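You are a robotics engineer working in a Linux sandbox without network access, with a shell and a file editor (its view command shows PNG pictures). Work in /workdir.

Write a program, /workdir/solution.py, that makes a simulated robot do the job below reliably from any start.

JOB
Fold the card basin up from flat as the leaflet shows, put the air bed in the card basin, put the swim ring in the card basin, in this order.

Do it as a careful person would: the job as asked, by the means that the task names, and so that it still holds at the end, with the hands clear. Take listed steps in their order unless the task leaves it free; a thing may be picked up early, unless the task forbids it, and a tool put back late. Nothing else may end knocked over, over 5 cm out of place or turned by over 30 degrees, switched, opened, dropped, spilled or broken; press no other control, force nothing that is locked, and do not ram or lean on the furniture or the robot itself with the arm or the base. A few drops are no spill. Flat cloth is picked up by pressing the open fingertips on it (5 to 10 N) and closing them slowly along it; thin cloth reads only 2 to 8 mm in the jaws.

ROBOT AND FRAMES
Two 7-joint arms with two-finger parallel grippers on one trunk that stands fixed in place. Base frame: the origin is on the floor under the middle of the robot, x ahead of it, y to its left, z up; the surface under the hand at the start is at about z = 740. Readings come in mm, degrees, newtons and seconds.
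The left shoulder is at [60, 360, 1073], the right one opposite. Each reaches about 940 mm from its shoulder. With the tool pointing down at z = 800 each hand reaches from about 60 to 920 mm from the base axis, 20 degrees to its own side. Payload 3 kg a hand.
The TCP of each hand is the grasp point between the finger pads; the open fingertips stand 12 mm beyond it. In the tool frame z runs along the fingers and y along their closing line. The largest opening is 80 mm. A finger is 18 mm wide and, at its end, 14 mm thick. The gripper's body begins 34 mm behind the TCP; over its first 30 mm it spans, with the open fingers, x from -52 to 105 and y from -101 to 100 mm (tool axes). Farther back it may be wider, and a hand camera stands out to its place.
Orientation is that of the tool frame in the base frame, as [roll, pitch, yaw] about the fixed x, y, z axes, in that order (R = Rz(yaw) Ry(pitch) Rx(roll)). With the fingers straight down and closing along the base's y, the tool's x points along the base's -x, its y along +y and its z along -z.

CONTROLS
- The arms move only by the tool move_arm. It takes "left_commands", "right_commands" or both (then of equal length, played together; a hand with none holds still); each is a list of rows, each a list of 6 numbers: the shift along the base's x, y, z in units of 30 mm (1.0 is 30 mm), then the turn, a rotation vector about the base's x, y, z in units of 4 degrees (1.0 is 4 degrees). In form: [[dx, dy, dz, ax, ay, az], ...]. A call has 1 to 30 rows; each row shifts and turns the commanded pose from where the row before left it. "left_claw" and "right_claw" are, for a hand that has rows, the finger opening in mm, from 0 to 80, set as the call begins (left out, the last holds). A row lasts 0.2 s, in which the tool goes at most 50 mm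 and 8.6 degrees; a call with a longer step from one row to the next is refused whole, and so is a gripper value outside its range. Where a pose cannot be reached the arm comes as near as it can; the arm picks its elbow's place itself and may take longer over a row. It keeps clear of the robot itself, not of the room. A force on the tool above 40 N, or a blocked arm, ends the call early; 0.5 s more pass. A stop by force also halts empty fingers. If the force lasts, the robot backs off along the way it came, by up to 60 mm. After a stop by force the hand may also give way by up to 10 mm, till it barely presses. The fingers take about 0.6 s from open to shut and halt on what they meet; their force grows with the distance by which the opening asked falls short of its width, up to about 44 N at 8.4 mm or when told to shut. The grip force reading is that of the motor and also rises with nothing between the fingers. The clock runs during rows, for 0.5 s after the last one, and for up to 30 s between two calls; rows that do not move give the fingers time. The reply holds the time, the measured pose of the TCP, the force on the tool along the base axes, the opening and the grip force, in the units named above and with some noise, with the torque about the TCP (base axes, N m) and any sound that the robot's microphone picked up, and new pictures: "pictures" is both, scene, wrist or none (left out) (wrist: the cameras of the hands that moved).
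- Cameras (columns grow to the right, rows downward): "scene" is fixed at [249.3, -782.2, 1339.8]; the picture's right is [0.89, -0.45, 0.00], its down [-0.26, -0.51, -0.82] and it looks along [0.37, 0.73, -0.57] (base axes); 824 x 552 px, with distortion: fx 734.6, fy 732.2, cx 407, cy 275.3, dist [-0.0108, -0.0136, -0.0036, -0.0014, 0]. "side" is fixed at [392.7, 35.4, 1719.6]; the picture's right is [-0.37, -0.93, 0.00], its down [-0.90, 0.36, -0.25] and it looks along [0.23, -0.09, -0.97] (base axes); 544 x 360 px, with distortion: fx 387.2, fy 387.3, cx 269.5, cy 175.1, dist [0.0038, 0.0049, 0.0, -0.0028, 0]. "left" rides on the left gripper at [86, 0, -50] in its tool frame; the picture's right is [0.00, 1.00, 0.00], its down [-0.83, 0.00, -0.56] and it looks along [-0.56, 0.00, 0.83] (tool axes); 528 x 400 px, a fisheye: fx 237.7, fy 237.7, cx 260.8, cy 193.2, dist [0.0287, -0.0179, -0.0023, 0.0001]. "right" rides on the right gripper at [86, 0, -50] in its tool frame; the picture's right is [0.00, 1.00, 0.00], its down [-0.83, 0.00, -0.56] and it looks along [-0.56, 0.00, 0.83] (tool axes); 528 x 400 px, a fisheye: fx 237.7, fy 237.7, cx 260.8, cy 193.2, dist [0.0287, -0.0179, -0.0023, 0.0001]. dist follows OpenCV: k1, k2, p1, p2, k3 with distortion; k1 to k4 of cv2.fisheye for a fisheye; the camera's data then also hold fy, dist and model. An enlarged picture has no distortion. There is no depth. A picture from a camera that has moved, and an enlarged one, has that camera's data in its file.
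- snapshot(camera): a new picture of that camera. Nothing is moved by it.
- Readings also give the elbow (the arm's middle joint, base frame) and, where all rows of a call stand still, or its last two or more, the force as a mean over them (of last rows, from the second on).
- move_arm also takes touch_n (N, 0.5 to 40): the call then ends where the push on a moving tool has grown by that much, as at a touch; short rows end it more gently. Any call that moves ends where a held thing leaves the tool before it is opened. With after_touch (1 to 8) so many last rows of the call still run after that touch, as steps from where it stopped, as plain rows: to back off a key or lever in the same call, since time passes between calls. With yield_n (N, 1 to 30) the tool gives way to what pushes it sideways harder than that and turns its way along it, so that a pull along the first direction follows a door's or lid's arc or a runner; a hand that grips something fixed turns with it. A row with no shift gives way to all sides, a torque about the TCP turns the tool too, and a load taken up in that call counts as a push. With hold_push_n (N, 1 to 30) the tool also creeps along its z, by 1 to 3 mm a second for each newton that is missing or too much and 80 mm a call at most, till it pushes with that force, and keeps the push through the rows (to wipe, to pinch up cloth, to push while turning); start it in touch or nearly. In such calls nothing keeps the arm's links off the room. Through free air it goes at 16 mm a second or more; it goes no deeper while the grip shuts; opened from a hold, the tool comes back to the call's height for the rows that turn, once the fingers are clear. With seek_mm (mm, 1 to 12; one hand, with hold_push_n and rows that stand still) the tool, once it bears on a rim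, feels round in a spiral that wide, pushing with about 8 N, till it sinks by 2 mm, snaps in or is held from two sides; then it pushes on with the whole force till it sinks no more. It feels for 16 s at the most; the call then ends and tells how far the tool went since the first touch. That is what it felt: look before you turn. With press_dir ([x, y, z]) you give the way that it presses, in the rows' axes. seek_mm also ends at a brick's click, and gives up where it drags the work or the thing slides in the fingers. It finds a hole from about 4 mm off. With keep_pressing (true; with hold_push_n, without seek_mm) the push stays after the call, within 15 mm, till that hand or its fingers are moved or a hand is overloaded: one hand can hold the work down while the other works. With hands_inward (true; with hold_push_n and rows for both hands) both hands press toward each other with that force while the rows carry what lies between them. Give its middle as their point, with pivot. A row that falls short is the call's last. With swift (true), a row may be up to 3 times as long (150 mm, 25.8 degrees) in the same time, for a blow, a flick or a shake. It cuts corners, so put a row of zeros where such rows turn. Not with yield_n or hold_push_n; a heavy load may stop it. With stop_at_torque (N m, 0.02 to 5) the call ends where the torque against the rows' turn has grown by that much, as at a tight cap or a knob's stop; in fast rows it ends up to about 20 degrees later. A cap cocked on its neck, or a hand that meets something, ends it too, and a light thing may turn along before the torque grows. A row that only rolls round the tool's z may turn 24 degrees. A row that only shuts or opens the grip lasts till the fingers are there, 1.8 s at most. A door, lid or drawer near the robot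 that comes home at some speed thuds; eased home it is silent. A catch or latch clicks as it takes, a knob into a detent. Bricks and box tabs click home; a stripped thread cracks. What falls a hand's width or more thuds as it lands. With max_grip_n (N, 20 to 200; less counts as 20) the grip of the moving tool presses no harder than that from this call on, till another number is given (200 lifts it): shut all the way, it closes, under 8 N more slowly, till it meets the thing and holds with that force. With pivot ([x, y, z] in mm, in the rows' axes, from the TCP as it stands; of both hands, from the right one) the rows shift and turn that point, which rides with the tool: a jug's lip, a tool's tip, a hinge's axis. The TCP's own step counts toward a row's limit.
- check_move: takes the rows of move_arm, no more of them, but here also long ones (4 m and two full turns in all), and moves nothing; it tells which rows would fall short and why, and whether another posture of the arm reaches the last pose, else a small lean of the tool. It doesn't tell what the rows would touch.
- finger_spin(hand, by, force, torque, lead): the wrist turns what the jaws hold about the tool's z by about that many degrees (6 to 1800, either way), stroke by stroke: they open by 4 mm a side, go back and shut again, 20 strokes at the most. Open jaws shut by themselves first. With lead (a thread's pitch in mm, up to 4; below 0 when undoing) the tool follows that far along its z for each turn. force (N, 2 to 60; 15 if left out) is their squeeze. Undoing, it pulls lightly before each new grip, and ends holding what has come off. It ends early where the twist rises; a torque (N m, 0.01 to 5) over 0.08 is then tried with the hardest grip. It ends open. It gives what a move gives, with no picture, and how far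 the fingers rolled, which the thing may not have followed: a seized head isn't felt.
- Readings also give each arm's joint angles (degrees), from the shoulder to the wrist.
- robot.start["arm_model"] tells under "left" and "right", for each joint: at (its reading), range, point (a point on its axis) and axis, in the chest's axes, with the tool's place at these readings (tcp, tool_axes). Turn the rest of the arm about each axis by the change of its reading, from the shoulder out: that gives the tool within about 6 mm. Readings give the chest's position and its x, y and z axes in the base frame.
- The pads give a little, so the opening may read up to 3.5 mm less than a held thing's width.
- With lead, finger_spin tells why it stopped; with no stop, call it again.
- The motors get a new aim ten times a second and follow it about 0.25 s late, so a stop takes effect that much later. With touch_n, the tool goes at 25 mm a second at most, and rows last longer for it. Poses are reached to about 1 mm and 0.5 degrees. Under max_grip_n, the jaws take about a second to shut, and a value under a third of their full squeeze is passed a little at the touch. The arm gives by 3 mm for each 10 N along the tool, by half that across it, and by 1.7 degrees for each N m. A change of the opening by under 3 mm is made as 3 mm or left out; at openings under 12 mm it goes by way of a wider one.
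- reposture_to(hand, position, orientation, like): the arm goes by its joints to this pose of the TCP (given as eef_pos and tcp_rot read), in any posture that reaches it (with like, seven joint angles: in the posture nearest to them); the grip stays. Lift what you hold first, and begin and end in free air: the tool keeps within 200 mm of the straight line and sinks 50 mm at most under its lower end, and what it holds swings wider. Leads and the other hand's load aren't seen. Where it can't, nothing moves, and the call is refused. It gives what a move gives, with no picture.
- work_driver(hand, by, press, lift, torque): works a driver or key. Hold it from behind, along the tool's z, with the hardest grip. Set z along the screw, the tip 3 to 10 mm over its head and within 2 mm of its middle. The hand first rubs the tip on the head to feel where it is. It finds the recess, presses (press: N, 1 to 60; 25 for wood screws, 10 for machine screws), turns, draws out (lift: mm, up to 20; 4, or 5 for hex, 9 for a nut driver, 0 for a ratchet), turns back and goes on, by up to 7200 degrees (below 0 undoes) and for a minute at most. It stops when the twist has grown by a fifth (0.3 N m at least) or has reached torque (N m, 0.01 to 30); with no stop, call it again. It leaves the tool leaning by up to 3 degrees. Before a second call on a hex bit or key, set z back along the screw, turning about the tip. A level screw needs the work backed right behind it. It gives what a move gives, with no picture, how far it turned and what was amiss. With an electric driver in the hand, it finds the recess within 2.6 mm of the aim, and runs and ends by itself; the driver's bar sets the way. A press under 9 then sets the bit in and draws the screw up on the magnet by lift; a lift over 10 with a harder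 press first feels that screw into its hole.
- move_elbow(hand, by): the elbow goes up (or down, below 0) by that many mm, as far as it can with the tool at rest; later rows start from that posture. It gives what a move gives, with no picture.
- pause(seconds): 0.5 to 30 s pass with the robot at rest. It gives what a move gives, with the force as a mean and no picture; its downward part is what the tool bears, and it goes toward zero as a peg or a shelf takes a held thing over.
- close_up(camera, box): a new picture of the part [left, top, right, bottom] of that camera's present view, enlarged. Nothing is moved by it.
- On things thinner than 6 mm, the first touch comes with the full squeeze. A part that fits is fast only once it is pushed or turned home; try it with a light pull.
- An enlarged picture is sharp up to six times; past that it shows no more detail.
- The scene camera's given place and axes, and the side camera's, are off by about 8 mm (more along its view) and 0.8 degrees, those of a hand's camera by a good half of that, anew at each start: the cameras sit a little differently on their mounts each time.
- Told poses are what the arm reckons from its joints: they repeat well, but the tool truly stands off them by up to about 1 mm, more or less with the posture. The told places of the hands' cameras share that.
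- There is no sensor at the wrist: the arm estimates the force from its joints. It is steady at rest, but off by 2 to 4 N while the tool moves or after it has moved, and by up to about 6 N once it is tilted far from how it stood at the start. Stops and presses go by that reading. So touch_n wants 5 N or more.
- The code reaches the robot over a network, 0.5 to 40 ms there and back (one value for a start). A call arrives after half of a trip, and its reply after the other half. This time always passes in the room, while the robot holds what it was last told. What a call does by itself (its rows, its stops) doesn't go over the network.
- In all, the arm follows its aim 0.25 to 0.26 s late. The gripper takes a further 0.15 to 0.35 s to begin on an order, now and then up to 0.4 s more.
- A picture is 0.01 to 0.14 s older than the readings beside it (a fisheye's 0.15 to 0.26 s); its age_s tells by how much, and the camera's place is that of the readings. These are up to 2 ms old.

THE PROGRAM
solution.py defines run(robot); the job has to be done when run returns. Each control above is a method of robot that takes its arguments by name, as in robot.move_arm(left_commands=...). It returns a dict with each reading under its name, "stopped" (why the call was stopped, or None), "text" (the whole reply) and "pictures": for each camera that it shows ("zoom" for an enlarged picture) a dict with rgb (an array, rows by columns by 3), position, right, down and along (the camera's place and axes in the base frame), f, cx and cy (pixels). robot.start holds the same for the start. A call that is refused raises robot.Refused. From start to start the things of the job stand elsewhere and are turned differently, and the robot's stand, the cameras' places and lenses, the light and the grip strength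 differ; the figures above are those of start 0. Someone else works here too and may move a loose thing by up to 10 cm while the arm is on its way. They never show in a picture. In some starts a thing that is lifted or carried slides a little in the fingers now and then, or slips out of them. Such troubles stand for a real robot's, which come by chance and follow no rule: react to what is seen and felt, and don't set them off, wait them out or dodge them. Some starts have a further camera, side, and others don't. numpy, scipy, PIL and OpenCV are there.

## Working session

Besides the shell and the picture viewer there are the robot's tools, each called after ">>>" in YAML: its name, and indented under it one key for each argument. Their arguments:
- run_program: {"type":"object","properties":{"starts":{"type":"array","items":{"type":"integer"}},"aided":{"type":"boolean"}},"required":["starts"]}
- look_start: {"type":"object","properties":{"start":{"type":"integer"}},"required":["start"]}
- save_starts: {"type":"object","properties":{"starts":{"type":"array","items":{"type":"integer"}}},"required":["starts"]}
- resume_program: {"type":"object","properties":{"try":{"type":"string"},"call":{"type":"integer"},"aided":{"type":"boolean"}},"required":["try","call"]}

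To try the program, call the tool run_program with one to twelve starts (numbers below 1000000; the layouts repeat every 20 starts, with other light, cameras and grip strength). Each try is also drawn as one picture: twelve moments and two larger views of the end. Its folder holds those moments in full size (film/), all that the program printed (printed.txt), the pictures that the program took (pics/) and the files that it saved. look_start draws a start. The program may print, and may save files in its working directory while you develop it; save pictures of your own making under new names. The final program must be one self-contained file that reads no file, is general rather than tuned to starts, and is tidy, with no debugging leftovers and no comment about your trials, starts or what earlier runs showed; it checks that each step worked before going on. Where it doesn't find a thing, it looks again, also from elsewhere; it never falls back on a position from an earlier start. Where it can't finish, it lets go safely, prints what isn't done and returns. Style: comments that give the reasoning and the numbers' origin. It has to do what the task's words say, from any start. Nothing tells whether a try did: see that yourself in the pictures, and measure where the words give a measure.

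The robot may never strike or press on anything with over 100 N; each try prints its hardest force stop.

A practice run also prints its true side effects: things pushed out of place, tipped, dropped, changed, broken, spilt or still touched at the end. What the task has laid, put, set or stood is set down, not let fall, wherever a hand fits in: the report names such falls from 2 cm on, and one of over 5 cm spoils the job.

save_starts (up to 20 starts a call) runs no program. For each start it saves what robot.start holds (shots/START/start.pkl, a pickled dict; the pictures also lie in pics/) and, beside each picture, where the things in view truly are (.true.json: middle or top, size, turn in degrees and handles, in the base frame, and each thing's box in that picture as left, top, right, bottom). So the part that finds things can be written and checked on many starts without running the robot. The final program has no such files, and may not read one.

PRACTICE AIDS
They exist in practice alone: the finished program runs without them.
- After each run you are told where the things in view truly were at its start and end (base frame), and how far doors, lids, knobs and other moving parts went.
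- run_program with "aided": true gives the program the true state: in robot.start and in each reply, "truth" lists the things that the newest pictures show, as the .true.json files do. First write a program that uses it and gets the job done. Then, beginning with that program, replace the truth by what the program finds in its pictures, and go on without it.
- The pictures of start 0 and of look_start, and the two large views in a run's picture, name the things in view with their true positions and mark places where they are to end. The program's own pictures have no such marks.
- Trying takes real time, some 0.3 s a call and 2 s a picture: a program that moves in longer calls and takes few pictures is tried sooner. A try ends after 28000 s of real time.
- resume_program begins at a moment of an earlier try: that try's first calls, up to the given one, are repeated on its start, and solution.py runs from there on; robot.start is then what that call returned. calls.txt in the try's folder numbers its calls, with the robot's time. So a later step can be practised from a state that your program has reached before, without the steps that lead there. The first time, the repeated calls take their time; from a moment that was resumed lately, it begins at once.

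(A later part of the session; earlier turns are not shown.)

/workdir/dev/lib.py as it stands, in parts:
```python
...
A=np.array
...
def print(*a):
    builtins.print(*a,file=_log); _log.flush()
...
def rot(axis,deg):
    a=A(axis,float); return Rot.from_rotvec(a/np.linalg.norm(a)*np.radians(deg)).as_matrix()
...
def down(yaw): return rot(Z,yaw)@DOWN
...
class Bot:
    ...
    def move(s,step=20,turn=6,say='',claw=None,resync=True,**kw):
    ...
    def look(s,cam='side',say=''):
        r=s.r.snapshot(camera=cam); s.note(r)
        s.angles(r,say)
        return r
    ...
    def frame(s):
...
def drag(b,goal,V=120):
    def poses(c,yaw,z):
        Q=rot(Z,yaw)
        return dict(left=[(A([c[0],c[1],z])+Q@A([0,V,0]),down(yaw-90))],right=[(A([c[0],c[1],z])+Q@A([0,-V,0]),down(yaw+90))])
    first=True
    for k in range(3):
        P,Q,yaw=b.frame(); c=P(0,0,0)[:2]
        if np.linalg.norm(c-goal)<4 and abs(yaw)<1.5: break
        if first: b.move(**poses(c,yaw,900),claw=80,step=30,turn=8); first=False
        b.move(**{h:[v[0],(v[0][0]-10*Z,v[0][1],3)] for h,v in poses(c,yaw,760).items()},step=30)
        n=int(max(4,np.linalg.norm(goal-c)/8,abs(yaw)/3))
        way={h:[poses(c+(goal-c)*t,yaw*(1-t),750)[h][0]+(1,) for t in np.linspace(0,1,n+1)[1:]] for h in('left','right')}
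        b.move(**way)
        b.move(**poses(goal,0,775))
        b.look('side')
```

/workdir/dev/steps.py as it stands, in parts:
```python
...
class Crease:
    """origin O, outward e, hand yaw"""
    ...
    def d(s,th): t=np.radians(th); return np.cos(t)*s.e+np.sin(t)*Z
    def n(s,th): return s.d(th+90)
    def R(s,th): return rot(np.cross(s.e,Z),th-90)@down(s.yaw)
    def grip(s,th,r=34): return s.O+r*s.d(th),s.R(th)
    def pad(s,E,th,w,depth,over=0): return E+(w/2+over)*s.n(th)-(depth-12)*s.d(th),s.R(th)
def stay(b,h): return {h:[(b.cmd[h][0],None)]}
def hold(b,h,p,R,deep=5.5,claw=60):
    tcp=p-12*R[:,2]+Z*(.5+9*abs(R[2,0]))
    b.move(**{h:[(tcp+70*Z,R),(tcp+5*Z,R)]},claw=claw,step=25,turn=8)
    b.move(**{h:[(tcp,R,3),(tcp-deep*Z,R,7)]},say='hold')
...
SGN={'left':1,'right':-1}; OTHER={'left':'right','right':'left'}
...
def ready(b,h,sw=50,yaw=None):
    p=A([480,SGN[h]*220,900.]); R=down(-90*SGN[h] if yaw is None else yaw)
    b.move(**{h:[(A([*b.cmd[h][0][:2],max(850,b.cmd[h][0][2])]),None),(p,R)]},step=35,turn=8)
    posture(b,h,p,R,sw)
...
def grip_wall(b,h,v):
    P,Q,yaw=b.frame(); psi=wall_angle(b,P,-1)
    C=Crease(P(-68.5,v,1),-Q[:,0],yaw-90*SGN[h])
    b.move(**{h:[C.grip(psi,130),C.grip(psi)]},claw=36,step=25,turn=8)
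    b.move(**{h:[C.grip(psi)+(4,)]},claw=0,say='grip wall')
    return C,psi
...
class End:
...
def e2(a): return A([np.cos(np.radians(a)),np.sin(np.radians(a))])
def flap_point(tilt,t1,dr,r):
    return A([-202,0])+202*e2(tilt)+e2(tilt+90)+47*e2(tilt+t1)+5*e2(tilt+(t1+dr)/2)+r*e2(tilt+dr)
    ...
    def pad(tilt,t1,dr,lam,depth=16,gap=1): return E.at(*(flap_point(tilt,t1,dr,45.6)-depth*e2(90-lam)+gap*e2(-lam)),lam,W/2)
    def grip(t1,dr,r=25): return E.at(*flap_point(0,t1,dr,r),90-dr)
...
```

```bash
cd /workdir; cat >> dev/steps.py <<'E'

def long_wall(b,turn_to=None,slide_to=None,top=160,rest=82,dwell=0):
    P,Q,yaw=b.frame(); V=-58
    C=Crease(P(-68.5,V,1),-Q[:,0],yaw+90); T=68
    E=lambda th,r=46.5: C.O+r*C.d(th)-C.n(th)
    s=C.pad(E(0),T,60,16,-4)
    b.move(right=[(s[0]+90*C.d(T),s[1]),(s[0]+45*C.d(T),s[1])],claw=60,step=25,turn=8)
    hold(b,'left',P(15,55,2),down(yaw-90),deep=5,claw=30)
    H=stay(b,'left')
    b.move(right=[s,C.pad(E(0),T,60,16,0)+(2,)],**H,say='under')
    b.move(right=[C.pad(E(t),T,60,16+min(t,40)/10,1)+(1,) for t in range(4,69,4)],**H,say='lift')
    b.look()
    arc=lambda t: C.pad(E(t,28),T,60,0)
    b.move(right=[arc(t)+(1,) for t in np.linspace(T,top,20)[1:]],**H,say='sweep'); b.look()
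    if dwell: b.r.pause(seconds=dwell)
    b.move(right=[arc(t)+(1,) for t in np.linspace(top,rest,9)[1:]]+[C.grip(rest)+(4,)],**H,say='back'); b.look()
    b.move(right=[C.grip(rest)+(1,)],**H,claw={'right':0},say='grip')
    b.move(left=[(b.cmd['left'][0]+70*Z,None),(A([450,520 if turn_to is not None else 260,1000.]),down(-90))],step=25)
    b.look()
    c0=P(0,0,0)
    if turn_to is not None:
        c1=A([turn_to[0],turn_to[1],740.])
        def at(t,up):
            a=yaw+(-180-yaw)*t; Qa=rot(Z,a)
            return Crease(c0+(c1-c0)*t+Qa@A([-68.5,V,1+up]),-Qa[:,0],a+90)
        b.move(right=[at(0,30).grip(rest-12)+(5,)],say='lift'); b.look()
        b.move(right=[at(t,30).grip(rest-12)+(1,) for t in np.linspace(0,1,31)[1:]],say='turn'); b.look()
        C=at(1,0)
        b.move(right=[at(1,8).grip(rest-5)+(3,),C.grip(rest)+(3,)],say='down'); b.look()
    if slide_to is not None:
        C.O=C.O+A([slide_to[0],slide_to[1],740.])-c0
        b.move(right=[C.grip(rest),C.grip(rest)+(2,)],step=8,say='slide')
    b.move(right=[C.grip(rest)+(3,)],claw=50)
    b.move(right=[C.grip(rest,110)]); b.look()
E
cat > solution.py <<'E'
import sys; sys.path.insert(0,'/workdir/dev')
from steps import *
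def run(robot):
    b=Bot(robot)
    try: go(b)
    except Abort: b.look('scene','ABORT')
def go(b):
    b.look('side')
    g=A([275+20+68.5,30])
    ready(b,'right',35); ready(b,'left',35)
    drag(b,g)
    ready(b,'right',35); ready(b,'left',35)
    long_wall(b,turn_to=g)
    ready(b,'right',35); b.look()
    long_wall(b,slide_to=(410,20))
    ready(b,'right'); ready(b,'left'); b.look(); b.look('scene')
E
```

```text
(no output)
```

>>> run_program:
  starts: [11]
  aided: true

```text
start 11: the program ran to its end; ended at 23 s after 12 calls; force stops 1, the hardest at 40 N; side effects: card pool left side is still touched; picture: runs/041_start11/film.png
truly, at the start (base frame, mm): card basin middle [484.0, 42.0, 741.0], turned -94.0 degrees; air bed middle [462.0, -224.0, 749.0], turned -39.0 degrees; card basin top [488.0, 42.0, 742.0], turned -94.0 degrees; swim ring middle [461.0, 389.0, 749.0], turned -113.0 degrees; card basin right back ear middle [566.0, -92.0, 741.0], turned to 0.0 degrees (shut 90.0, open 0.0); card basin leaflet middle [730.0, 42.0, 873.0], turned -107.0 degrees; card basin right inner wall middle [473.0, -133.0, 741.0], turned to 0.0 degrees (shut 90.0, open 0.0); card basin right wall top middle [474.0, -108.0, 741.0], turned to 0.0 degrees (shut 90.0, open 0.0); card basin right outer wall middle [476.0, -82.0, 741.0], turned to 0.0 degrees (shut 90.0, open 0.0); card basin left inner wall middle [496.0, 218.0, 741.0], turned to 0.0 degrees (shut 90.0, open 0.0); card basin left wall top middle [494.0, 192.0, 741.0], turned to 0.0 degrees (shut 90.0, open 0.0); card basin back wall middle [576.0, 36.0, 741.0], turned to -0.0 degrees (shut 90.0, open 0.0); card basin left outer wall middle [493.0, 167.0, 741.0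], turned to 0.0 degrees (shut 90.0, open 0.0); card basin left back ear middle [583.0, 165.0, 741.0], turned to 0.0 degrees (shut 90.0, open 0.0); card basin left front ear middle [403.0, 177.0, 741.0], turned to 0.0 degrees (shut 90.0, open 0.0); card basin right front ear middle [385.0, -80.0, 741.0], turned to 0.0 degrees (shut 90.0, open 0.0)
truly, at the end (base frame, mm): card basin middle [379.0, 32.0, 741.0], turned -90.0 degrees; air bed middle [462.0, -224.0, 749.0], turned -39.0 degrees; card basin top [383.0, 32.0, 742.0], turned -90.0 degrees; swim ring middle [461.0, 389.0, 749.0], turned -113.0 degrees; card basin right outer wall middle [378.0, -93.0, 741.0], turned to -0.0 degrees (shut 90.0, open 0.0); card basin left outer wall middle [379.0, 156.0, 741.0], turned to 0.0 degrees (shut 90.0, open 0.0); card basin right wall top middle [378.0, -119.0, 741.0], turned to 0.2 degrees (shut 90.0, open 0.0); card basin left wall top middle [379.0, 182.0, 741.0], turned to 0.2 degrees (shut 90.0, open 0.0); card basin right inner wall middle [378.0, -144.0, 741.0], turned to -0.0 degrees (shut 90.0, open 0.0); card basin left inner wall middle [379.0, 207.0, 741.0], turned to -0.0 degrees (shut 90.0, open 0.0); card basin right back ear middle [469.0, -97.0, 741.0], turned to 0.0 degrees (shut 90.0, open 0.0); card basin left front ear middle [289.0, 161.0, 741.0], turned to 0.0 degrees (shut 90.0, open 0.0); card basin left back ear middle [470.0, 160.0, 741.0], turned to 0.0 degrees (shut 90.0, open 0.0); card basin right front ear middle [288.0, -97.0, 741.0], turned to 0.0 degrees (shut 90.0, open 0.0); card basin back wall middle [471.0, 31.0, 741.0], turned to 0.0 degrees (shut 90.0, open 0.0); card basin front wall middle [287.0, 32.0, 741.0], turned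 to 0.0 degrees (shut 90.0, open 0.0)
truly, parts that move: card basin right back ear turns from 90 (shut) to 0 (open) degrees: 0 at the start, 0 to 0 on the way, 0 at the end; card basin right inner wall turns from 90 (shut) to 0 (open) degrees: 0 at the start, 0 to 0 on the way, -0 at the end; card basin right wall top turns from 90 (shut) to 0 (open) degrees: 0 at the start, 0 to 0.2 on the way, 0.2 at the end; card basin right outer wall turns from 90 (shut) to 0 (open) degrees: 0 at the start, 0 to 0 on the way, -0 at the end; card basin left inner wall turns from 90 (shut) to 0 (open) degrees: 0 at the start, 0 to 0 on the way, -0 at the end; card basin left wall top turns from 90 (shut) to 0 (open) degrees: 0 at the start, 0 to 0.2 on the way, 0.2 at the end; card basin back wall turns from 90 (shut) to 0 (open) degrees: -0 at the start, -0 to -0 on the way, 0 at the end; card basin left outer wall turns from 90 (shut) to 0 (open) degrees: 0 at the start, 0 to 0 on the way, 0 at the end
```

```bash
cd /workdir; ./pl
```

```text
  [484, 42, 741] yaw -94
  like right (-73,35,88,144,-51,47,-36) 0.0
  like left (-73,35,88,144,-51,47,-36) 0.0
  [379, 31, 741] yaw -90
[22.6]  l: p(379,151,754) e(0,0,4) F(1,0,0) w80 s31(148,-80,30) r: p(380,-89,754) e(1,0,4) F(-1,0,0) w80 s31(142,-75,31) stopped in row 4 (right hand): the force on the tool passed its limit at 40 N (
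  ABORT [379, 32, 741] yaw -90
```

```bash
cd /workdir; cat runs/041_start11/calls.txt; python3 - <<'E'
import re
s=open('dev/lib.py').read()
s=s.replace("""        b.move(**{h:[v[0],(v[0][0]-10*Z,v[0][1],3)] for h,v in poses(c,yaw,760).items()},step=30)""",
"""        b.move(**{h:[v[0],(v[0][0]-5*Z,v[0][1],3),(v[0][0]-10*Z,v[0][1],7)] for h,v in poses(c,yaw,760).items()},step=30,say='press')""")
s=s.replace("        b.move(**way)\n","        b.move(**way,say='drag')\n")
open('dev/lib.py','w').write(s)
E
```

```text
1 0.1 s snapshot
2 3.4 s move_arm
3 6.5 s reposture_to
4 9.7 s move_arm
5 13.0 s reposture_to
6 14.6 s move_arm
7 16.7 s move_arm
8 20.2 s move_arm
9 21.2 s move_arm
10 21.2 s snapshot
11 22.6 s move_arm
12 22.6 s snapshot
```

>>> run_program:
  starts: [11]
  aided: true

```text
start 11: the program ran to its end; ended at 46 s after 24 calls; force stops 1, the hardest at 58 N; side effects: card pool is still touched; card pool front is still touched; picture: runs/042_start11/film.png
truly, at the start (base frame, mm): card basin middle [484.0, 42.0, 741.0], turned -94.0 degrees; air bed middle [462.0, -224.0, 749.0], turned -39.0 degrees; card basin top [488.0, 42.0, 742.0], turned -94.0 degrees; swim ring middle [461.0, 389.0, 749.0], turned -113.0 degrees; card basin right back ear middle [566.0, -92.0, 741.0], turned to 0.0 degrees (shut 90.0, open 0.0); card basin leaflet middle [730.0, 42.0, 873.0], turned -107.0 degrees; card basin right inner wall middle [473.0, -133.0, 741.0], turned to 0.0 degrees (shut 90.0, open 0.0); card basin right wall top middle [474.0, -108.0, 741.0], turned to 0.0 degrees (shut 90.0, open 0.0); card basin right outer wall middle [476.0, -82.0, 741.0], turned to 0.0 degrees (shut 90.0, open 0.0); card basin left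 inner wall middle [496.0, 218.0, 741.0], turned to 0.0 degrees (shut 90.0, open 0.0); card basin left wall top middle [494.0, 192.0, 741.0], turned to 0.0 degrees (shut 90.0, open 0.0); card basin back wall middle [576.0, 36.0, 741.0], turned to -0.0 degrees (shut 90.0, open 0.0); card basin left outer wall middle [493.0, 167.0, 741.0], turned to 0.0 degrees (shut 90.0, open 0.0); card basin left back ear middle [583.0, 165.0, 741.0], turned to 0.0 degrees (shut 90.0, open 0.0); card basin left front ear middle [403.0, 177.0, 741.0], turned to 0.0 degrees (shut 90.0, open 0.0); card basin right front ear middle [385.0, -80.0, 741.0], turned to 0.0 degrees (shut 90.0, open 0.0)
truly, at the end (base frame, mm): card basin middle [370.0, 31.0, 742.0], turned -87.0 degrees; air bed middle [462.0, -224.0, 749.0], turned -39.0 degrees; card basin top [374.0, 31.0, 743.0], turned -87.0 degrees; swim ring middle [461.0, 389.0, 749.0], turned -113.0 degrees; card basin front wall middle [279.0, 26.0, 748.0], turned to 15.0 degrees (shut 90.0, open 0.0); card basin left outer wall middle [364.0, 155.0, 741.0], turned to 0.9 degrees (shut 90.0, open 0.0); card basin right front ear middle [287.0, -102.0, 749.0], turned to 0.0 degrees (shut 90.0, open 0.0); card basin back wall middle [462.0, 35.0, 742.0], turned to 0.1 degrees (shut 90.0, open 0.0); card basin left wall top middle [363.0, 181.0, 742.0], turned to 0.1 degrees (shut 90.0, open 0.0); card basin left back ear middle [455.0, 164.0, 741.0], turned to 0.9 degrees (shut 90.0, open 0.0); card basin right outer wall middle [377.0, -94.0, 743.0], turned to 0.1 degrees (shut 90.0, open 0.0); card basin left inner wall middle [362.0, 206.0, 742.0], turned to -0.0 degrees (shut 90.0, open 0.0); card basin left front ear middle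 [275.0, 155.0, 747.0], turned to 0.0 degrees (shut 90.0, open 0.0); card basin right wall top middle [378.0, -119.0, 743.0], turned to 0.1 degrees (shut 90.0, open 0.0); card basin right inner wall middle [379.0, -145.0, 744.0], turned to -0.0 degrees (shut 90.0, open 0.0); card basin right back ear middle [467.0, -93.0, 743.0], turned to 0.0 degrees (shut 90.0, open 0.0)
truly, parts that move: card basin right back ear turns from 90 (shut) to 0 (open) degrees: 0 at the start, 0 to 0 on the way, 0 at the end; card basin right inner wall turns from 90 (shut) to 0 (open) degrees: 0 at the start, 0 to 0 on the way, -0 at the end; card basin right wall top turns from 90 (shut) to 0 (open) degrees: 0 at the start, 0 to 0.1 on the way, 0.1 at the end; card basin right outer wall turns from 90 (shut) to 0 (open) degrees: 0 at the start, 0 to 0.1 on the way, 0.1 at the end; card basin left inner wall turns from 90 (shut) to 0 (open) degrees: 0 at the start, 0 to 0 on the way, -0 at the end; card basin left wall top turns from 90 (shut) to 0 (open) degrees: 0 at the start, 0 to 0.1 on the way, 0.1 at the end; card basin back wall turns from 90 (shut) to 0 (open) degrees: -0 at the start, -0 to 0.1 on the way, 0.1 at the end; card basin left outer wall turns from 90 (shut) to 0 (open) degrees: 0 at the start, 0 to 0.9 on the way, 0.9 at the end
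```

```bash
cd /workdir; ./pl
```

```text
  [484, 42, 741] yaw -94
  like right (-73,35,88,144,-51,47,-36) 0.0
  like left (-73,35,88,144,-51,47,-36) 0.0
[18] press l: p(492,162,754) e(0,0,4) F(-1,1,11) w80 s36(133,-71,37) r: p(477,-77,754) e(0,0,4) F(-2,-3,10) w80 s35(128,-67,37) 
[21.5] drag l: p(365,150,754) e(2,0,4) F(5,2,14) w80 s31(150,-82,29) r: p(366,-89,754) e(2,1,4) F(4,-2,11) w79 s31(144,-76,30) 
  [377, 31, 741] yaw -90
[25.2] press l: p(377,151,754) e(0,0,4) F(-2,2,12) w80 s31(148,-80,30) r: p(378,-89,754) e(1,0,4) F(-1,-3,12) w80 s31(142,-75,30) 
[26.6] drag l: p(364,150,754) e(1,0,4) F(4,3,12) w80 s31(150,-82,29) r: p(365,-90,754) e(2,0,4) F(2,-2,12) w80 s30(144,-76,30) 
  [366, 30, 741] yaw -90
  like right (-73,35,88,144,-51,47,-36) 0.0
  like left (-73,35,88,144,-51,47,-36) 0.0
[42.5] hold l: p(380,85,754) e(0,0,5) F(-1,2,12) w30 s32(142,-75,32) 
[44] under l: p(380,85,754) e(0,0,5) F(-1,3,15) w30 s32(142,-75,32) r: p(279,-29,748) F(-2,1,0) w60 s-31(154,-43,-11) 
[46.4] lift l: p(382,85,755) e(1,0,6) F(2,0,3) w30 s32(142,-74,32) r: p(286,-30,769) e(-25,-2,-19) F(-1,1,0) w60 s-27(155,-45,-8) stopped in row 10 (left hand): the force on the tool passed its limit 
  ABORT [371, 31, 742] yaw -87 tilt 1 fw=15
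```

View /workdir/runs/042_start11/film.png

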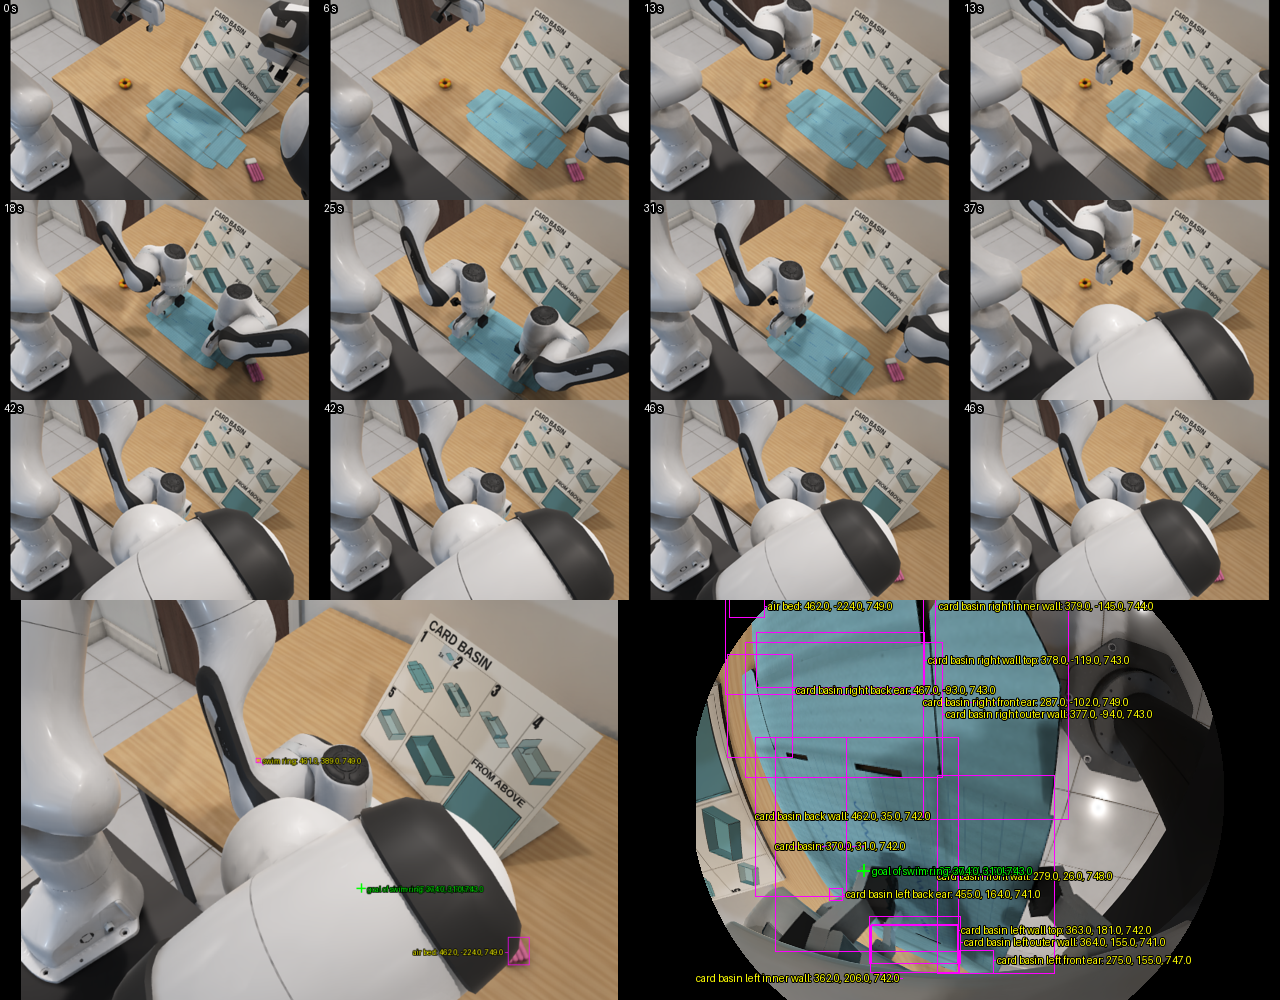

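```bash
cd /workdir; tail -4 runs/042_start11/log.txt; cat runs/042_start11/calls.txt | tail -9
```

```text
[42.5] hold l: p(380,85,754) e(0,0,5) F(-1,2,12) w30 s32(142,-75,32) 
[44.0] under l: p(380,85,754) e(0,0,5) F(-1,3,15) w30 s32(142,-75,32) r: p(279,-29,748) e(-1,-1,0) F(-2,1,0) w60 s-31(154,-43,-11) 
[46.4] lift l: p(382,85,755) e(1,0,6) F(2,0,3) w30 s32(142,-74,32) r: p(286,-30,769) e(-25,-2,-19) F(-1,1,0) w60 s-27(155,-45,-8) stopped in row 10 (left hand): the force on the tool passed its limit at 58 N (the readings are from after the stop); the commanded pose is now the measured one
     ABORT [371.0, 31.0, 742.0] yaw -87.0 tilt 1 bw=0 fw=15 lbe=1 lfe=0 liw=-0 low=1 lwt=0 rbe=0 rfe=0 riw=-0 row=0 rwt=0
16 30.7 s reposture_to
17 32.8 s move_arm
18 33.6 s reposture_to
19 37.2 s move_arm
20 39.9 s move_arm
21 42.5 s move_arm
22 44.0 s move_arm
23 46.4 s move_arm
24 46.4 s snapshot
```

```bash
cd /workdir; python3 - <<'E'
s=open('dev/steps.py').read()
i=s.rindex("def long_wall(")
j=s.index("    b.move(right=[C.grip(rest)+(1,)],**H,claw")
new='''def long_wall(b,turn_to=None,slide_to=None,top=160,rest=82,dwell=0,err=0):
    P,Q,yaw=b.frame(); V=-55; W=76
    C=Crease(P(-68.5+err,V,1),-Q[:,0],yaw+90); T=68
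    E=lambda th,r=46.5: C.O+r*C.d(th)-C.n(th)
    s=C.pad(E(0),T,W,24,-2.5); far=C.pad(E(0),T,W,24,-6)
    b.move(right=[(far[0]+90*C.d(T),s[1]),(far[0]+50*C.d(T),s[1])],claw=W,step=25,turn=8)
    hold(b,'left',P(18,55,2),down(yaw-90),deep=4.5,claw=46)
    H=stay(b,'left')
    b.move(right=[far,s+(2,)],**H,say='under')
    b.move(right=[(s[0]+20*Z,s[1],7)],**H,say='rise'); b.look()
    way=[C.pad(E(t),T,W,np.interp(t,[20,30,55],[16,16,20]),np.interp(t,[20,30,45],[-1.5,-1,0]))+(1,) for t in range(20,69,4)]
    b.move(right=way,**H,say='lift')
    b.look()
    arc=lambda t: C.pad(E(t,np.interp(t,[68,110],[26.5,32])),T,W,0)
    b.move(right=[arc(t)+(1,) for t in np.linspace(T,top,20)[1:]],**H,say='sweep'); b.look()
    if dwell: b.r.pause(seconds=dwell)
    b.move(right=[arc(t)+(1,) for t in np.linspace(top,rest,9)[1:]]+[(C.grip(rest)[0]+12*C.n(rest),C.R(rest),4)],**H,say='back'); b.look()
    b.move(right=[C.grip(rest)+(3,)],**H,claw={'right':40})
'''
s=s[:i]+new+s[j:]
open('dev/steps.py','w').write(s)
E
sed -i 's/g=A(\[275+20+68.5,30\])/g=A([275+20+68.5,50])/' solution.py
```

```text
(no output)
```

>>> run_program:
  starts: [11]
  aided: true

```text
start 11: the program ran to its end; ended at 48 s after 26 calls; force stops 1, the hardest at 45 N; side effects: card pool is still touched; card pool front is still touched; picture: runs/043_start11/film.png
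truly, at the start (base frame, mm): card basin middle [484.0, 42.0, 741.0], turned -94.0 degrees; air bed middle [462.0, -224.0, 749.0], turned -39.0 degrees; card basin top [488.0, 42.0, 742.0], turned -94.0 degrees; swim ring middle [461.0, 389.0, 749.0], turned -113.0 degrees; card basin right back ear middle [566.0, -92.0, 741.0], turned to 0.0 degrees (shut 90.0, open 0.0); card basin leaflet middle [730.0, 42.0, 873.0], turned -107.0 degrees; card basin right inner wall middle [473.0, -133.0, 741.0], turned to 0.0 degrees (shut 90.0, open 0.0); card basin right wall top middle [474.0, -108.0, 741.0], turned to 0.0 degrees (shut 90.0, open 0.0); card basin right outer wall middle [476.0, -82.0, 741.0], turned to 0.0 degrees (shut 90.0, open 0.0); card basin left inner wall middle [496.0, 218.0, 741.0], turned to 0.0 degrees (shut 90.0, open 0.0); card basin left wall top middle [494.0, 192.0, 741.0], turned to 0.0 degrees (shut 90.0, open 0.0); card basin back wall middle [576.0, 36.0, 741.0], turned to -0.0 degrees (shut 90.0, open 0.0); card basin left outer wall middle [493.0, 167.0, 741.0], turned to 0.0 degrees (shut 90.0, open 0.0); card basin left back ear middle [583.0, 165.0, 741.0], turned to 0.0 degrees (shut 90.0, open 0.0); card basin left front ear middle [403.0, 177.0, 741.0], turned to 0.0 degrees (shut 90.0, open 0.0); card basin right front ear middle [385.0, -80.0, 741.0], turned to 0.0 degrees (shut 90.0, open 0.0)
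truly, at the end (base frame, mm): card basin middle [373.0, 51.0, 742.0], turned -86.0 degrees; air bed middle [462.0, -224.0, 749.0], turned -39.0 degrees; card basin top [377.0, 51.0, 743.0], turned -86.0 degrees; swim ring middle [461.0, 389.0, 749.0], turned -113.0 degrees; card basin front wall middle [283.0, 46.0, 751.0], turned to 23.1 degrees (shut 90.0, open 0.0); card basin left outer wall middle [365.0, 175.0, 741.0], turned to 0.9 degrees (shut 90.0, open 0.0); card basin right front ear middle [293.0, -83.0, 751.0], turned to 0.0 degrees (shut 90.0, open 0.0); card basin back wall middle [465.0, 57.0, 742.0], turned to 0.1 degrees (shut 90.0, open 0.0); card basin left wall top middle [364.0, 201.0, 742.0], turned to 0.1 degrees (shut 90.0, open 0.0); card basin left back ear middle [456.0, 185.0, 741.0], turned to 0.9 degrees (shut 90.0, open 0.0); card basin right outer wall middle [381.0, -73.0, 743.0], turned to 0.1 degrees (shut 90.0, open 0.0); card basin left inner wall middle [362.0, 227.0, 742.0], turned to -0.0 degrees (shut 90.0, open 0.0); card basin left front ear middle [277.0, 174.0, 750.0], turned to 0.0 degrees (shut 90.0, open 0.0); card basin right wall top middle [382.0, -99.0, 743.0], turned to 0.1 degrees (shut 90.0, open 0.0); card basin right inner wall middle [384.0, -124.0, 743.0], turned to -0.0 degrees (shut 90.0, open 0.0); card basin right back ear middle [472.0, -72.0, 742.0], turned to -0.0 degrees (shut 90.0, open 0.0)
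truly, parts that move: card basin right back ear turns from 90 (shut) to 0 (open) degrees: 0 at the start, 0 to 0 on the way, -0 at the end; card basin right inner wall turns from 90 (shut) to 0 (open) degrees: 0 at the start, 0 to 0 on the way, -0 at the end; card basin right wall top turns from 90 (shut) to 0 (open) degrees: 0 at the start, 0 to 0.1 on the way, 0.1 at the end; card basin right outer wall turns from 90 (shut) to 0 (open) degrees: 0 at the start, 0 to 0.1 on the way, 0.1 at the end; card basin left inner wall turns from 90 (shut) to 0 (open) degrees: 0 at the start, 0 to 0 on the way, -0 at the end; card basin left wall top turns from 90 (shut) to 0 (open) degrees: 0 at the start, 0 to 0.1 on the way, 0.1 at the end; card basin back wall turns from 90 (shut) to 0 (open) degrees: -0 at the start, -0 to 0.1 on the way, 0.1 at the end; card basin left outer wall turns from 90 (shut) to 0 (open) degrees: 0 at the start, 0 to 0.9 on the way, 0.9 at the end
```

```bash
cd /workdir; ./pl
```

```text
  [484, 42, 741] yaw -94
  like right (-73,35,88,144,-51,47,-36) 0.0
  like left (-73,35,88,144,-51,47,-36) 0.0
[18.1] press l: p(492,162,754) e(0,0,4) F(-1,1,11) w80 s36(133,-71,37) r: p(476,-77,754) e(0,0,4) F(-2,-2,11) w80 s35(128,-67,37) 
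[21.6] drag l: p(365,169,754) e(2,-1,4) F(6,1,12) w79 s30(151,-83,28) r: p(366,-70,754) e(2,0,4) F(6,-1,10) w80 s31(142,-75,31) 
  [378, 50, 741] yaw -90
[25.3] press l: p(378,169,754) e(0,0,4) F(-1,2,14) w80 s30(150,-81,28) r: p(379,-70,754) e(1,0,4) F(2,-2,12) w80 s32(140,-74,32) 
[26.7] drag l: p(364,170,754) e(0,0,4) F(2,1,13) w80 s29(151,-83,28) r: p(365,-70,754) e(2,0,4) F(2,0,11) w80 s32(142,-75,31) 
  [366, 50, 741] yaw -90
  like right (-73,35,88,144,-51,47,-36) 0.0
  like left (-73,35,88,144,-51,47,-36) 0.0
[42.3] hold l: p(385,104,754) e(1,-1,4) F(1,0,12) w46 s31(143,-76,30) 
[43.8] under l: p(385,104,754) e(1,-1,4) F(1,0,12) w46 s31(143,-76,30) H(-1,1,0) 
[45.8] rise l: p(385,104,754) e(1,-1,4) F(1,0,12) w46 s31(143,-76,30) H(-3,0,-2) 
  [366, 50, 741] yaw -90 fw=11
[48] lift l: p(386,104,755) e(2,0,5) F(2,0,2) w46 s31(143,-75,31) H(-2,-2,-3) stopped in row 9 (left hand): the force on the tool passed its limit at 45 N (the readings are from after the stop); the c
  ABORT [373, 51, 742] yaw -86 fw=23
```

```bash
cd /workdir; python3 - <<'E'
s=open('dev/steps.py').read()
i=s.rindex("    s=C.pad(E(0),T,W,24,-2.5)")
j=s.index("    arc=lambda t:")
new='''    T0=45; s=C.pad(E(0),T0,W,18,-2); far=C.pad(E(0),T0,W,18,-5)
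    b.move(right=[(far[0]+100*Z+30*C.d(T0),s[1]),(far[0]+50*C.d(T0),s[1])],claw=W,step=25,turn=8,say='over')
    hold(b,'left',P(18,55,2),down(yaw-90),deep=5,claw=46)
    H=stay(b,'left')
    b.move(right=[far,s+(2,)],**H,say='under')
    up=lambda t: C.pad(E(t),np.interp(t,[20,T],[T0,T]),W,np.interp(t,[0,40],[18,20]))+(1,)
    b.move(right=[up(t) for t in range(0,25,4)],**H,say='rise'); b.look()
    b.move(right=[up(t) for t in range(28,69,4)],**H,say='lift')
    b.look()
'''
s=s[:i]+new+s[j:]
open('dev/steps.py','w').write(s)
E
cat runs/043_start11/calls.txt | tail -12
cat > solution.py <<'E'
import sys; sys.path.insert(0,'/workdir/dev')
from steps import *
def run(robot):
    b=Bot(robot)
    try: go(b)
    except Abort: b.look('scene','ABORT')
def go(b):
    b.look('side')
    g=A([275+20+68.5,50])
    long_wall(b,turn_to=g)
    ready(b,'right',35); b.look()
    long_wall(b,slide_to=(410,20))
    ready(b,'right'); ready(b,'left'); b.look(); b.look('scene')
E
```

```text
15 30.0 s move_arm
16 30.8 s reposture_to
17 32.7 s move_arm
18 33.5 s reposture_to
19 37.2 s move_arm
20 39.7 s move_arm
21 42.3 s move_arm
22 43.8 s move_arm
23 45.8 s move_arm
24 45.8 s snapshot
25 48.0 s move_arm
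26 48.0 s snapshot
```

>>> resume_program:
  try: "runs/043_start11"
  call: 19
  aided: true

```text
start 11: the program ran to its end; ended at 45 s after 6 calls; force stops 0; side effects: card pool is still touched; picture: runs/044_start11/film.png
truly, at the start (base frame, mm): card basin middle [484.0, 42.0, 741.0], turned -94.0 degrees; air bed middle [462.0, -224.0, 749.0], turned -39.0 degrees; card basin top [488.0, 42.0, 742.0], turned -94.0 degrees; swim ring middle [461.0, 389.0, 749.0], turned -113.0 degrees; card basin right back ear middle [566.0, -92.0, 741.0], turned to 0.0 degrees (shut 90.0, open 0.0); card basin leaflet middle [730.0, 42.0, 873.0], turned -107.0 degrees; card basin right inner wall middle [473.0, -133.0, 741.0], turned to 0.0 degrees (shut 90.0, open 0.0); card basin right wall top middle [474.0, -108.0, 741.0], turned to 0.0 degrees (shut 90.0, open 0.0); card basin right outer wall middle [476.0, -82.0, 741.0], turned to 0.0 degrees (shut 90.0, open 0.0); card basin left inner wall middle [496.0, 218.0, 741.0], turned to 0.0 degrees (shut 90.0, open 0.0); card basin left wall top middle [494.0, 192.0, 741.0], turned to 0.0 degrees (shut 90.0, open 0.0); card basin back wall middle [576.0, 36.0, 741.0], turned to -0.0 degrees (shut 90.0, open 0.0); card basin left outer wall middle [493.0, 167.0, 741.0], turned to 0.0 degrees (shut 90.0, open 0.0); card basin left back ear middle [583.0, 165.0, 741.0], turned to 0.0 degrees (shut 90.0, open 0.0); card basin left front ear middle [403.0, 177.0, 741.0], turned to 0.0 degrees (shut 90.0, open 0.0); card basin right front ear middle [385.0, -80.0, 741.0], turned to 0.0 degrees (shut 90.0, open 0.0)
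truly, at the end (base frame, mm): card basin middle [366.0, 50.0, 741.0], turned -90.0 degrees; air bed middle [462.0, -224.0, 749.0], turned -39.0 degrees; card basin top [370.0, 50.0, 742.0], turned -90.0 degrees; swim ring middle [461.0, 389.0, 749.0], turned -113.0 degrees; card basin left outer wall middle [366.0, 174.0, 741.0], turned to 0.0 degrees (shut 90.0, open 0.0); card basin front wall middle [274.0, 50.0, 741.0], turned to 0.0 degrees (shut 90.0, open 0.0); card basin right front ear middle [274.0, -79.0, 741.0], turned to 0.0 degrees (shut 90.0, open 0.0); card basin back wall middle [458.0, 49.0, 741.0], turned to 0.0 degrees (shut 90.0, open 0.0); card basin left wall top middle [366.0, 200.0, 741.0], turned to 0.1 degrees (shut 90.0, open 0.0); card basin left back ear middle [457.0, 178.0, 741.0], turned to 0.0 degrees (shut 90.0, open 0.0); card basin left inner wall middle [366.0, 225.0, 741.0], turned to 0.0 degrees (shut 90.0, open 0.0); card basin left front ear middle [276.0, 179.0, 741.0], turned to 0.0 degrees (shut 90.0, open 0.0); card basin right outer wall middle [365.0, -75.0, 741.0], turned to 0.0 degrees (shut 90.0, open 0.0); card basin right wall top middle [365.0, -101.0, 741.0], turned to 0.1 degrees (shut 90.0, open 0.0); card basin right inner wall middle [365.0, -126.0, 741.0], turned to 0.0 degrees (shut 90.0, open 0.0); card basin right back ear middle [456.0, -79.0, 741.0], turned to 0.0 degrees (shut 90.0, open 0.0)
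truly, parts that move: card basin right back ear turns from 90 (shut) to 0 (open) degrees: 0 at the start, 0 to 0 on the way, 0 at the end; card basin right inner wall turns from 90 (shut) to 0 (open) degrees: 0 at the start, 0 to 0 on the way, 0 at the end; card basin right wall top turns from 90 (shut) to 0 (open) degrees: 0 at the start, 0 to 0.1 on the way, 0.1 at the end; card basin right outer wall turns from 90 (shut) to 0 (open) degrees: 0 at the start, 0 to 0 on the way, 0 at the end; card basin left inner wall turns from 90 (shut) to 0 (open) degrees: 0 at the start, 0 to 0 on the way, 0 at the end; card basin left wall top turns from 90 (shut) to 0 (open) degrees: 0 at the start, 0 to 0.1 on the way, 0.1 at the end; card basin back wall turns from 90 (shut) to 0 (open) degrees: -0 at the start, -0 to -0 on the way, 0 at the end; card basin left outer wall turns from 90 (shut) to 0 (open) degrees: 0 at the start, 0 to 0 on the way, 0 at the end
```

```bash
cd /workdir; sed -i "s/w\\\\(7\[67\]\\\\|2\\\\) s/w\\\\(999\\\\) s/" pl; ./pl
```

```text
  [366, 50, 741] yaw -90
[39.4] over r: p(242,-5,795) F(-2,1,-1) w76 s26(151,-102,66) 
[44.5] hold l: p(383,104,754) e(-1,0,5) F(-1,3,16) w46 s31(143,-76,30) 
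[45.2] under l: p(383,104,754) e(-1,0,5) F(-1,3,16) w46 s31(143,-76,30) r: p(251,-5,785) e(-29,0,24) F(0,1,0) w76 s27(150,-104,66) right hand out of reach, approached as far as the arm can: row 1 (row
  ABORT [366, 50, 741] yaw -90
```

```bash
cd /workdir; tail -2 runs/044_start11/log.txt | cut -c150-500; python3 -c "
import pickle
m=pickle.load(open('shots/11/start.pkl','rb'))['arm_model']
print(m['right']['range'])"; ./v2 scene film:-1
```

```text
reach, approached as far as the arm can: row 1 (row 1: the arm would meet the robot's body; short by 4.0 mm and 0.0 degrees)

[[-164.0, 164.0], [-99.0, 99.0], [-164.0, 164.0], [6.0, 174.0], [-164.0, 164.0], [-33.0, 179.0], [-209.0, 119.0]]
```

View /workdir/tmp/v.png

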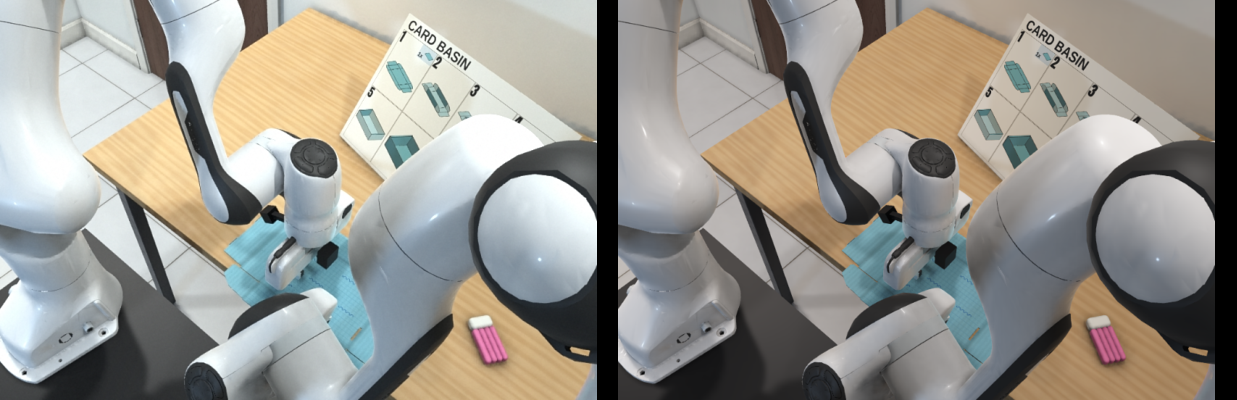

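```bash
cd /workdir; cat >> dev/steps.py <<'E'

def end_wall(b,h,fine=True,err=0,errz=0,W=50,TILT=10,UP=88):
    P,Q,yaw=b.frame(); eps=SGN[h]; o=OTHER[h]; E=End(lambda u,v,z:P(u,v+eps*err,z+errz),Q,yaw,eps)
    C,psi=grip_wall(b,o,-eps*65); piv=P(0,-eps*101,0)
    def tl(a,psi): p0,R0=C.grip(psi); S=rot(Q[:,0],eps*a); return piv+S@(p0-piv),S@R0
    def pad(tilt,t1,dr,lam,depth=16,gap=1): return E.at(*(flap_point(tilt,t1,dr,45.6)-depth*e2(90-lam)+gap*e2(-lam)),lam,W/2)
    def go(say,**kw):
        if o not in kw: kw.update(stay(b,o))
        b.move(**kw,say=say)
        if fine: b.look()
    b.move(**{o:[tl(a,psi)+(1,) for a in np.linspace(0,TILT,7)[1:]]},say='tilt'); b.look()
    go('under',**{h:[pad(TILT,0,0,35,-40,5),pad(TILT,0,0,35,16,5),pad(TILT,0,0,35)+(2,)]},claw={h:W},step=20,turn=8)
    T=[(7,7,13,35),(4,15,30,33),(0,30,48,28)]
    go('lower',**{o:[tl(t[0],psi)+(3,) for t in T]+[tl(0,UP)+(4,)],h:[pad(*t)+(3,) for t in T]+[pad(0,45,62,25)+(4,)]})
    # outer pad pushes the flap upright
    go('up',**{h:[E.at(25,60,20,W/2)+(4,),E.at(8,66,15,W/2)+(4,)]})
    go('stop',**{h:[E.at(-5,66,15,W/2)+(4,)]})
    go('over',**{h:[E.at(-15,62,15,W/2)+(4,)]})
    go('over',**{h:[E.at(-25,54,15,W/2)+(4,)]})
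    go('over',**{h:[E.at(-30,44,15,W/2)+(4,)]})
    go('over',**{h:[E.at(-30,30,5,W/2)+(4,)]})
    go('over',**{h:[E.at(-27,20,0,W/2)+(4,)]})
    go('back',**{h:[E.at(-30,60,0,W/2)+(4,),E.at(10,100,0,W/2)+(4,)]})
E
cat > solution.py <<'E'
import sys; sys.path.insert(0,'/workdir/dev')
from steps import *
def run(robot):
    b=Bot(robot)
    try: go(b)
    except Abort: b.look('scene','ABORT')
def go(b):
    b.look('side')
    ready(b,'left',70,0)
    end_wall(b,'left')
E
cat > pl <<'E'
#!/bin/bash
d=$(ls -d runs/*/ | tail -1); sed -e 's/stopped in row \([0-9]*\) ([a-z]* hand): the force on the tool changed by as much.*/TOUCH \1/' -e 's/ [a-z]*=-\?[01]\b//g' -e 's/ e(-\?[01],-\?[01],-\?[01])//g' -e 's/\.0\([],]\| \)/\1/g' -e 's/ tilt 0//' -e 's/^  */  /' ${NOS:+-e 's/ s-\?[0-9]*([^)]*)//g'} $d/log.txt | uniq | cut -c1-${1:-220}
E
```

```text
(no output)
```

>>> resume_program:
  try: "runs/036_start11"
  call: 109
  aided: true

```text
start 11: the program ran to its end; ended at 272 s after 23 calls; force stops 1, the hardest at 40 N; side effects: card pool back is still touched; card pool right inner is still touched; picture: runs/045_start11/film.png
truly, at the start (base frame, mm): card basin middle [484.0, 42.0, 741.0], turned -94.0 degrees; air bed middle [462.0, -224.0, 749.0], turned -39.0 degrees; card basin top [488.0, 42.0, 742.0], turned -94.0 degrees; swim ring middle [461.0, 389.0, 749.0], turned -113.0 degrees; card basin right back ear middle [566.0, -92.0, 741.0], turned to 0.0 degrees (shut 90.0, open 0.0); card basin leaflet middle [730.0, 42.0, 873.0], turned -107.0 degrees; card basin right inner wall middle [473.0, -133.0, 741.0], turned to 0.0 degrees (shut 90.0, open 0.0); card basin right wall top middle [474.0, -108.0, 741.0], turned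 to 0.0 degrees (shut 90.0, open 0.0); card basin right outer wall middle [476.0, -82.0, 741.0], turned to 0.0 degrees (shut 90.0, open 0.0); card basin left inner wall middle [496.0, 218.0, 741.0], turned to 0.0 degrees (shut 90.0, open 0.0); card basin left wall top middle [494.0, 192.0, 741.0], turned to 0.0 degrees (shut 90.0, open 0.0); card basin back wall middle [576.0, 36.0, 741.0], turned to -0.0 degrees (shut 90.0, open 0.0); card basin left outer wall middle [493.0, 167.0, 741.0], turned to 0.0 degrees (shut 90.0, open 0.0); card basin left back ear middle [583.0, 165.0, 741.0], turned to 0.0 degrees (shut 90.0, open 0.0); card basin left front ear middle [403.0, 177.0, 741.0], turned to 0.0 degrees (shut 90.0, open 0.0); card basin right front ear middle [385.0, -80.0, 741.0], turned to 0.0 degrees (shut 90.0, open 0.0)
truly, at the end (base frame, mm): card basin middle [409.0, 21.0, 741.0], turned 90.0 degrees; air bed middle [462.0, -224.0, 749.0], turned -39.0 degrees; card basin top [405.0, 21.0, 742.0], turned 90.0 degrees; swim ring middle [461.0, 389.0, 749.0], turned -113.0 degrees; card basin right inner wall middle [409.0, 93.0, 793.0], turned to 2.6 degrees (shut 90.0, open 0.0); card basin right wall top middle [409.0, 118.0, 789.0], turned to 75.6 degrees (shut 90.0, open 0.0); card basin left back ear middle [368.0, -84.0, 765.0], turned to 77.2 degrees (shut 90.0, open 0.0); card basin right outer wall middle [409.0, 121.0, 765.0], turned to 91.5 degrees (shut 90.0, open 0.0); card basin back wall middle [339.0, 21.0, 765.0], turned to 87.4 degrees (shut 90.0, open 0.0); card basin right back ear middle [365.0, 103.0, 764.0], turned to 122.0 degrees (shut 90.0, open 0.0); card basin right front ear middle [463.0, 100.0, 770.0], turned to 128.7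 degrees (shut 90.0, open 0.0); card basin left outer wall middle [408.0, -104.0, 742.0], turned to 1.0 degrees (shut 90.0, open 0.0); card basin front wall middle [485.0, 20.0, 763.0], turned to 70.4 degrees (shut 90.0, open 0.0); card basin left wall top middle [408.0, -130.0, 742.0], turned to 1.0 degrees (shut 90.0, open 0.0); card basin left front ear middle [456.0, -85.0, 772.0], turned to 76.5 degrees (shut 90.0, open 0.0); card basin left inner wall middle [408.0, -155.0, 743.0], turned to 0.3 degrees (shut 90.0, open 0.0)
truly, parts that move: card basin right back ear turns from 90 (shut) to 0 (open) degrees: 0 at the start, 0 to 139.6 on the way, 122 at the end; card basin right inner wall turns from 90 (shut) to 0 (open) degrees: 0 at the start, -3.9 to 11.2 on the way, 2.6 at the end; card basin right wall top turns from 90 (shut) to 0 (open) degrees: 0 at the start, 0 to 85.9 on the way, 75.6 at the end; card basin right outer wall turns from 90 (shut) to 0 (open) degrees: 0 at the start, 0 to 91.9 on the way, 91.5 at the end; card basin left inner wall turns from 90 (shut) to 0 (open) degrees: 0 at the start, 0 to 0.3 on the way, 0.3 at the end; card basin left wall top turns from 90 (shut) to 0 (open) degrees: 0 at the start, 0 to 1 on the way, 1 at the end; card basin back wall turns from 90 (shut) to 0 (open) degrees: -0 at the start, -0 to 88.1 on the way, 87.4 at the end; card basin left outer wall turns from 90 (shut) to 0 (open) degrees: 0 at the start, 0 to 9.4 on the way, 1 at the end
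```

```bash
cd /workdir; NOS=1 ./pl
```

```text
  [409, 23, 741] yaw 90 bw=71 fw=61 lbe=78 lfe=77 rbe=78 rfe=77
  like left (-73,69,92,141,-76,75,67) 0.0
[255.9] grip wall r: p(329,-42,772) F(-1,1,0) w2 
[257.6] tilt r: p(329,-48,779) F(-1,0,0) w2 
  [408, 22, 759] yaw 90 tilt 10 bw=71 fw=61 lbe=77 lfe=76 low=9 rbe=78 rfe=77
[260.2] under l: p(409,195,804) F(0,1,-1) w50 r: p(329,-48,779) F(0,1,-1) w2 
  [408, 22, 759] yaw 90 tilt 10 bw=71 fw=61 lbe=77 lfe=76 low=9 rbe=78 rfe=77
[263.4] lower l: p(409,159,825) F(0,2,0) w50 r: p(339,-42,775) F(-1,0,0) w2 
  [408, 24, 741] yaw 90 bw=88 fw=61 lbe=77 lfe=76 rbe=86 rfe=77 riw=8 row=44 rwt=9
[265.6] up l: p(408,111,824) F(0,1,-1) w50 r: p(339,-42,775) F(-1,0,0) w2 
  [408, 23, 741] yaw 90 bw=88 fw=59 lbe=77 lfe=76 rbe=89 rfe=85 riw=3 row=82 rwt=4
[267] stop l: p(409,99,824) F(0,3,-1) w50 r: p(339,-42,775) F(-1,-1,0) w2 
  [408, 23, 741] yaw 90 bw=88 fw=59 lbe=77 lfe=76 rbe=90 rfe=93 riw=5 row=91 rwt=8
[268.4] over l: p(410,90,820) e(1,2,0) F(0,4,1) w51 r: p(339,-43,774) F(-2,-3,0) w2 
  [409, 22, 741] yaw 90 bw=88 fw=59 lbe=77 lfe=76 rbe=94 rfe=103 riw=11 row=91 rwt=32
[269.7] over l: p(409,80,814) e(0,2,2) F(1,6,6) w51 r: p(339,-43,774) F(-2,-4,-1) w2 
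  [409, 22, 741] yaw 90 bw=88 fw=64 lbe=77 lfe=76 rbe=110 rfe=124 riw=10 row=91 rwt=64
[271.1] over l: p(409,77,809) e(0,4,7) F(-3,13,20) w51 r: p(339,-43,774) F(-2,-5,0) w2 
  [409, 22, 741] yaw 90 bw=88 fw=73 lbe=77 lfe=76 rbe=140 rfe=138 riw=-4 row=92 rwt=86
[272.1] over l: p(409,76,810) e(0,6,26) F(0,3,8) w50 r: p(338,-44,775) e(-1,-2,0) F(-1,-2,-1) w2 stopped in row 3 (left hand): the force on the tool passed its limit at 40 N (the readings are from after the stop); the co
  ABORT [409, 21, 741] yaw 90 bw=87 fw=70 lbe=77 lfe=76 rbe=122 rfe=129 riw=3 row=92 rwt=76
```

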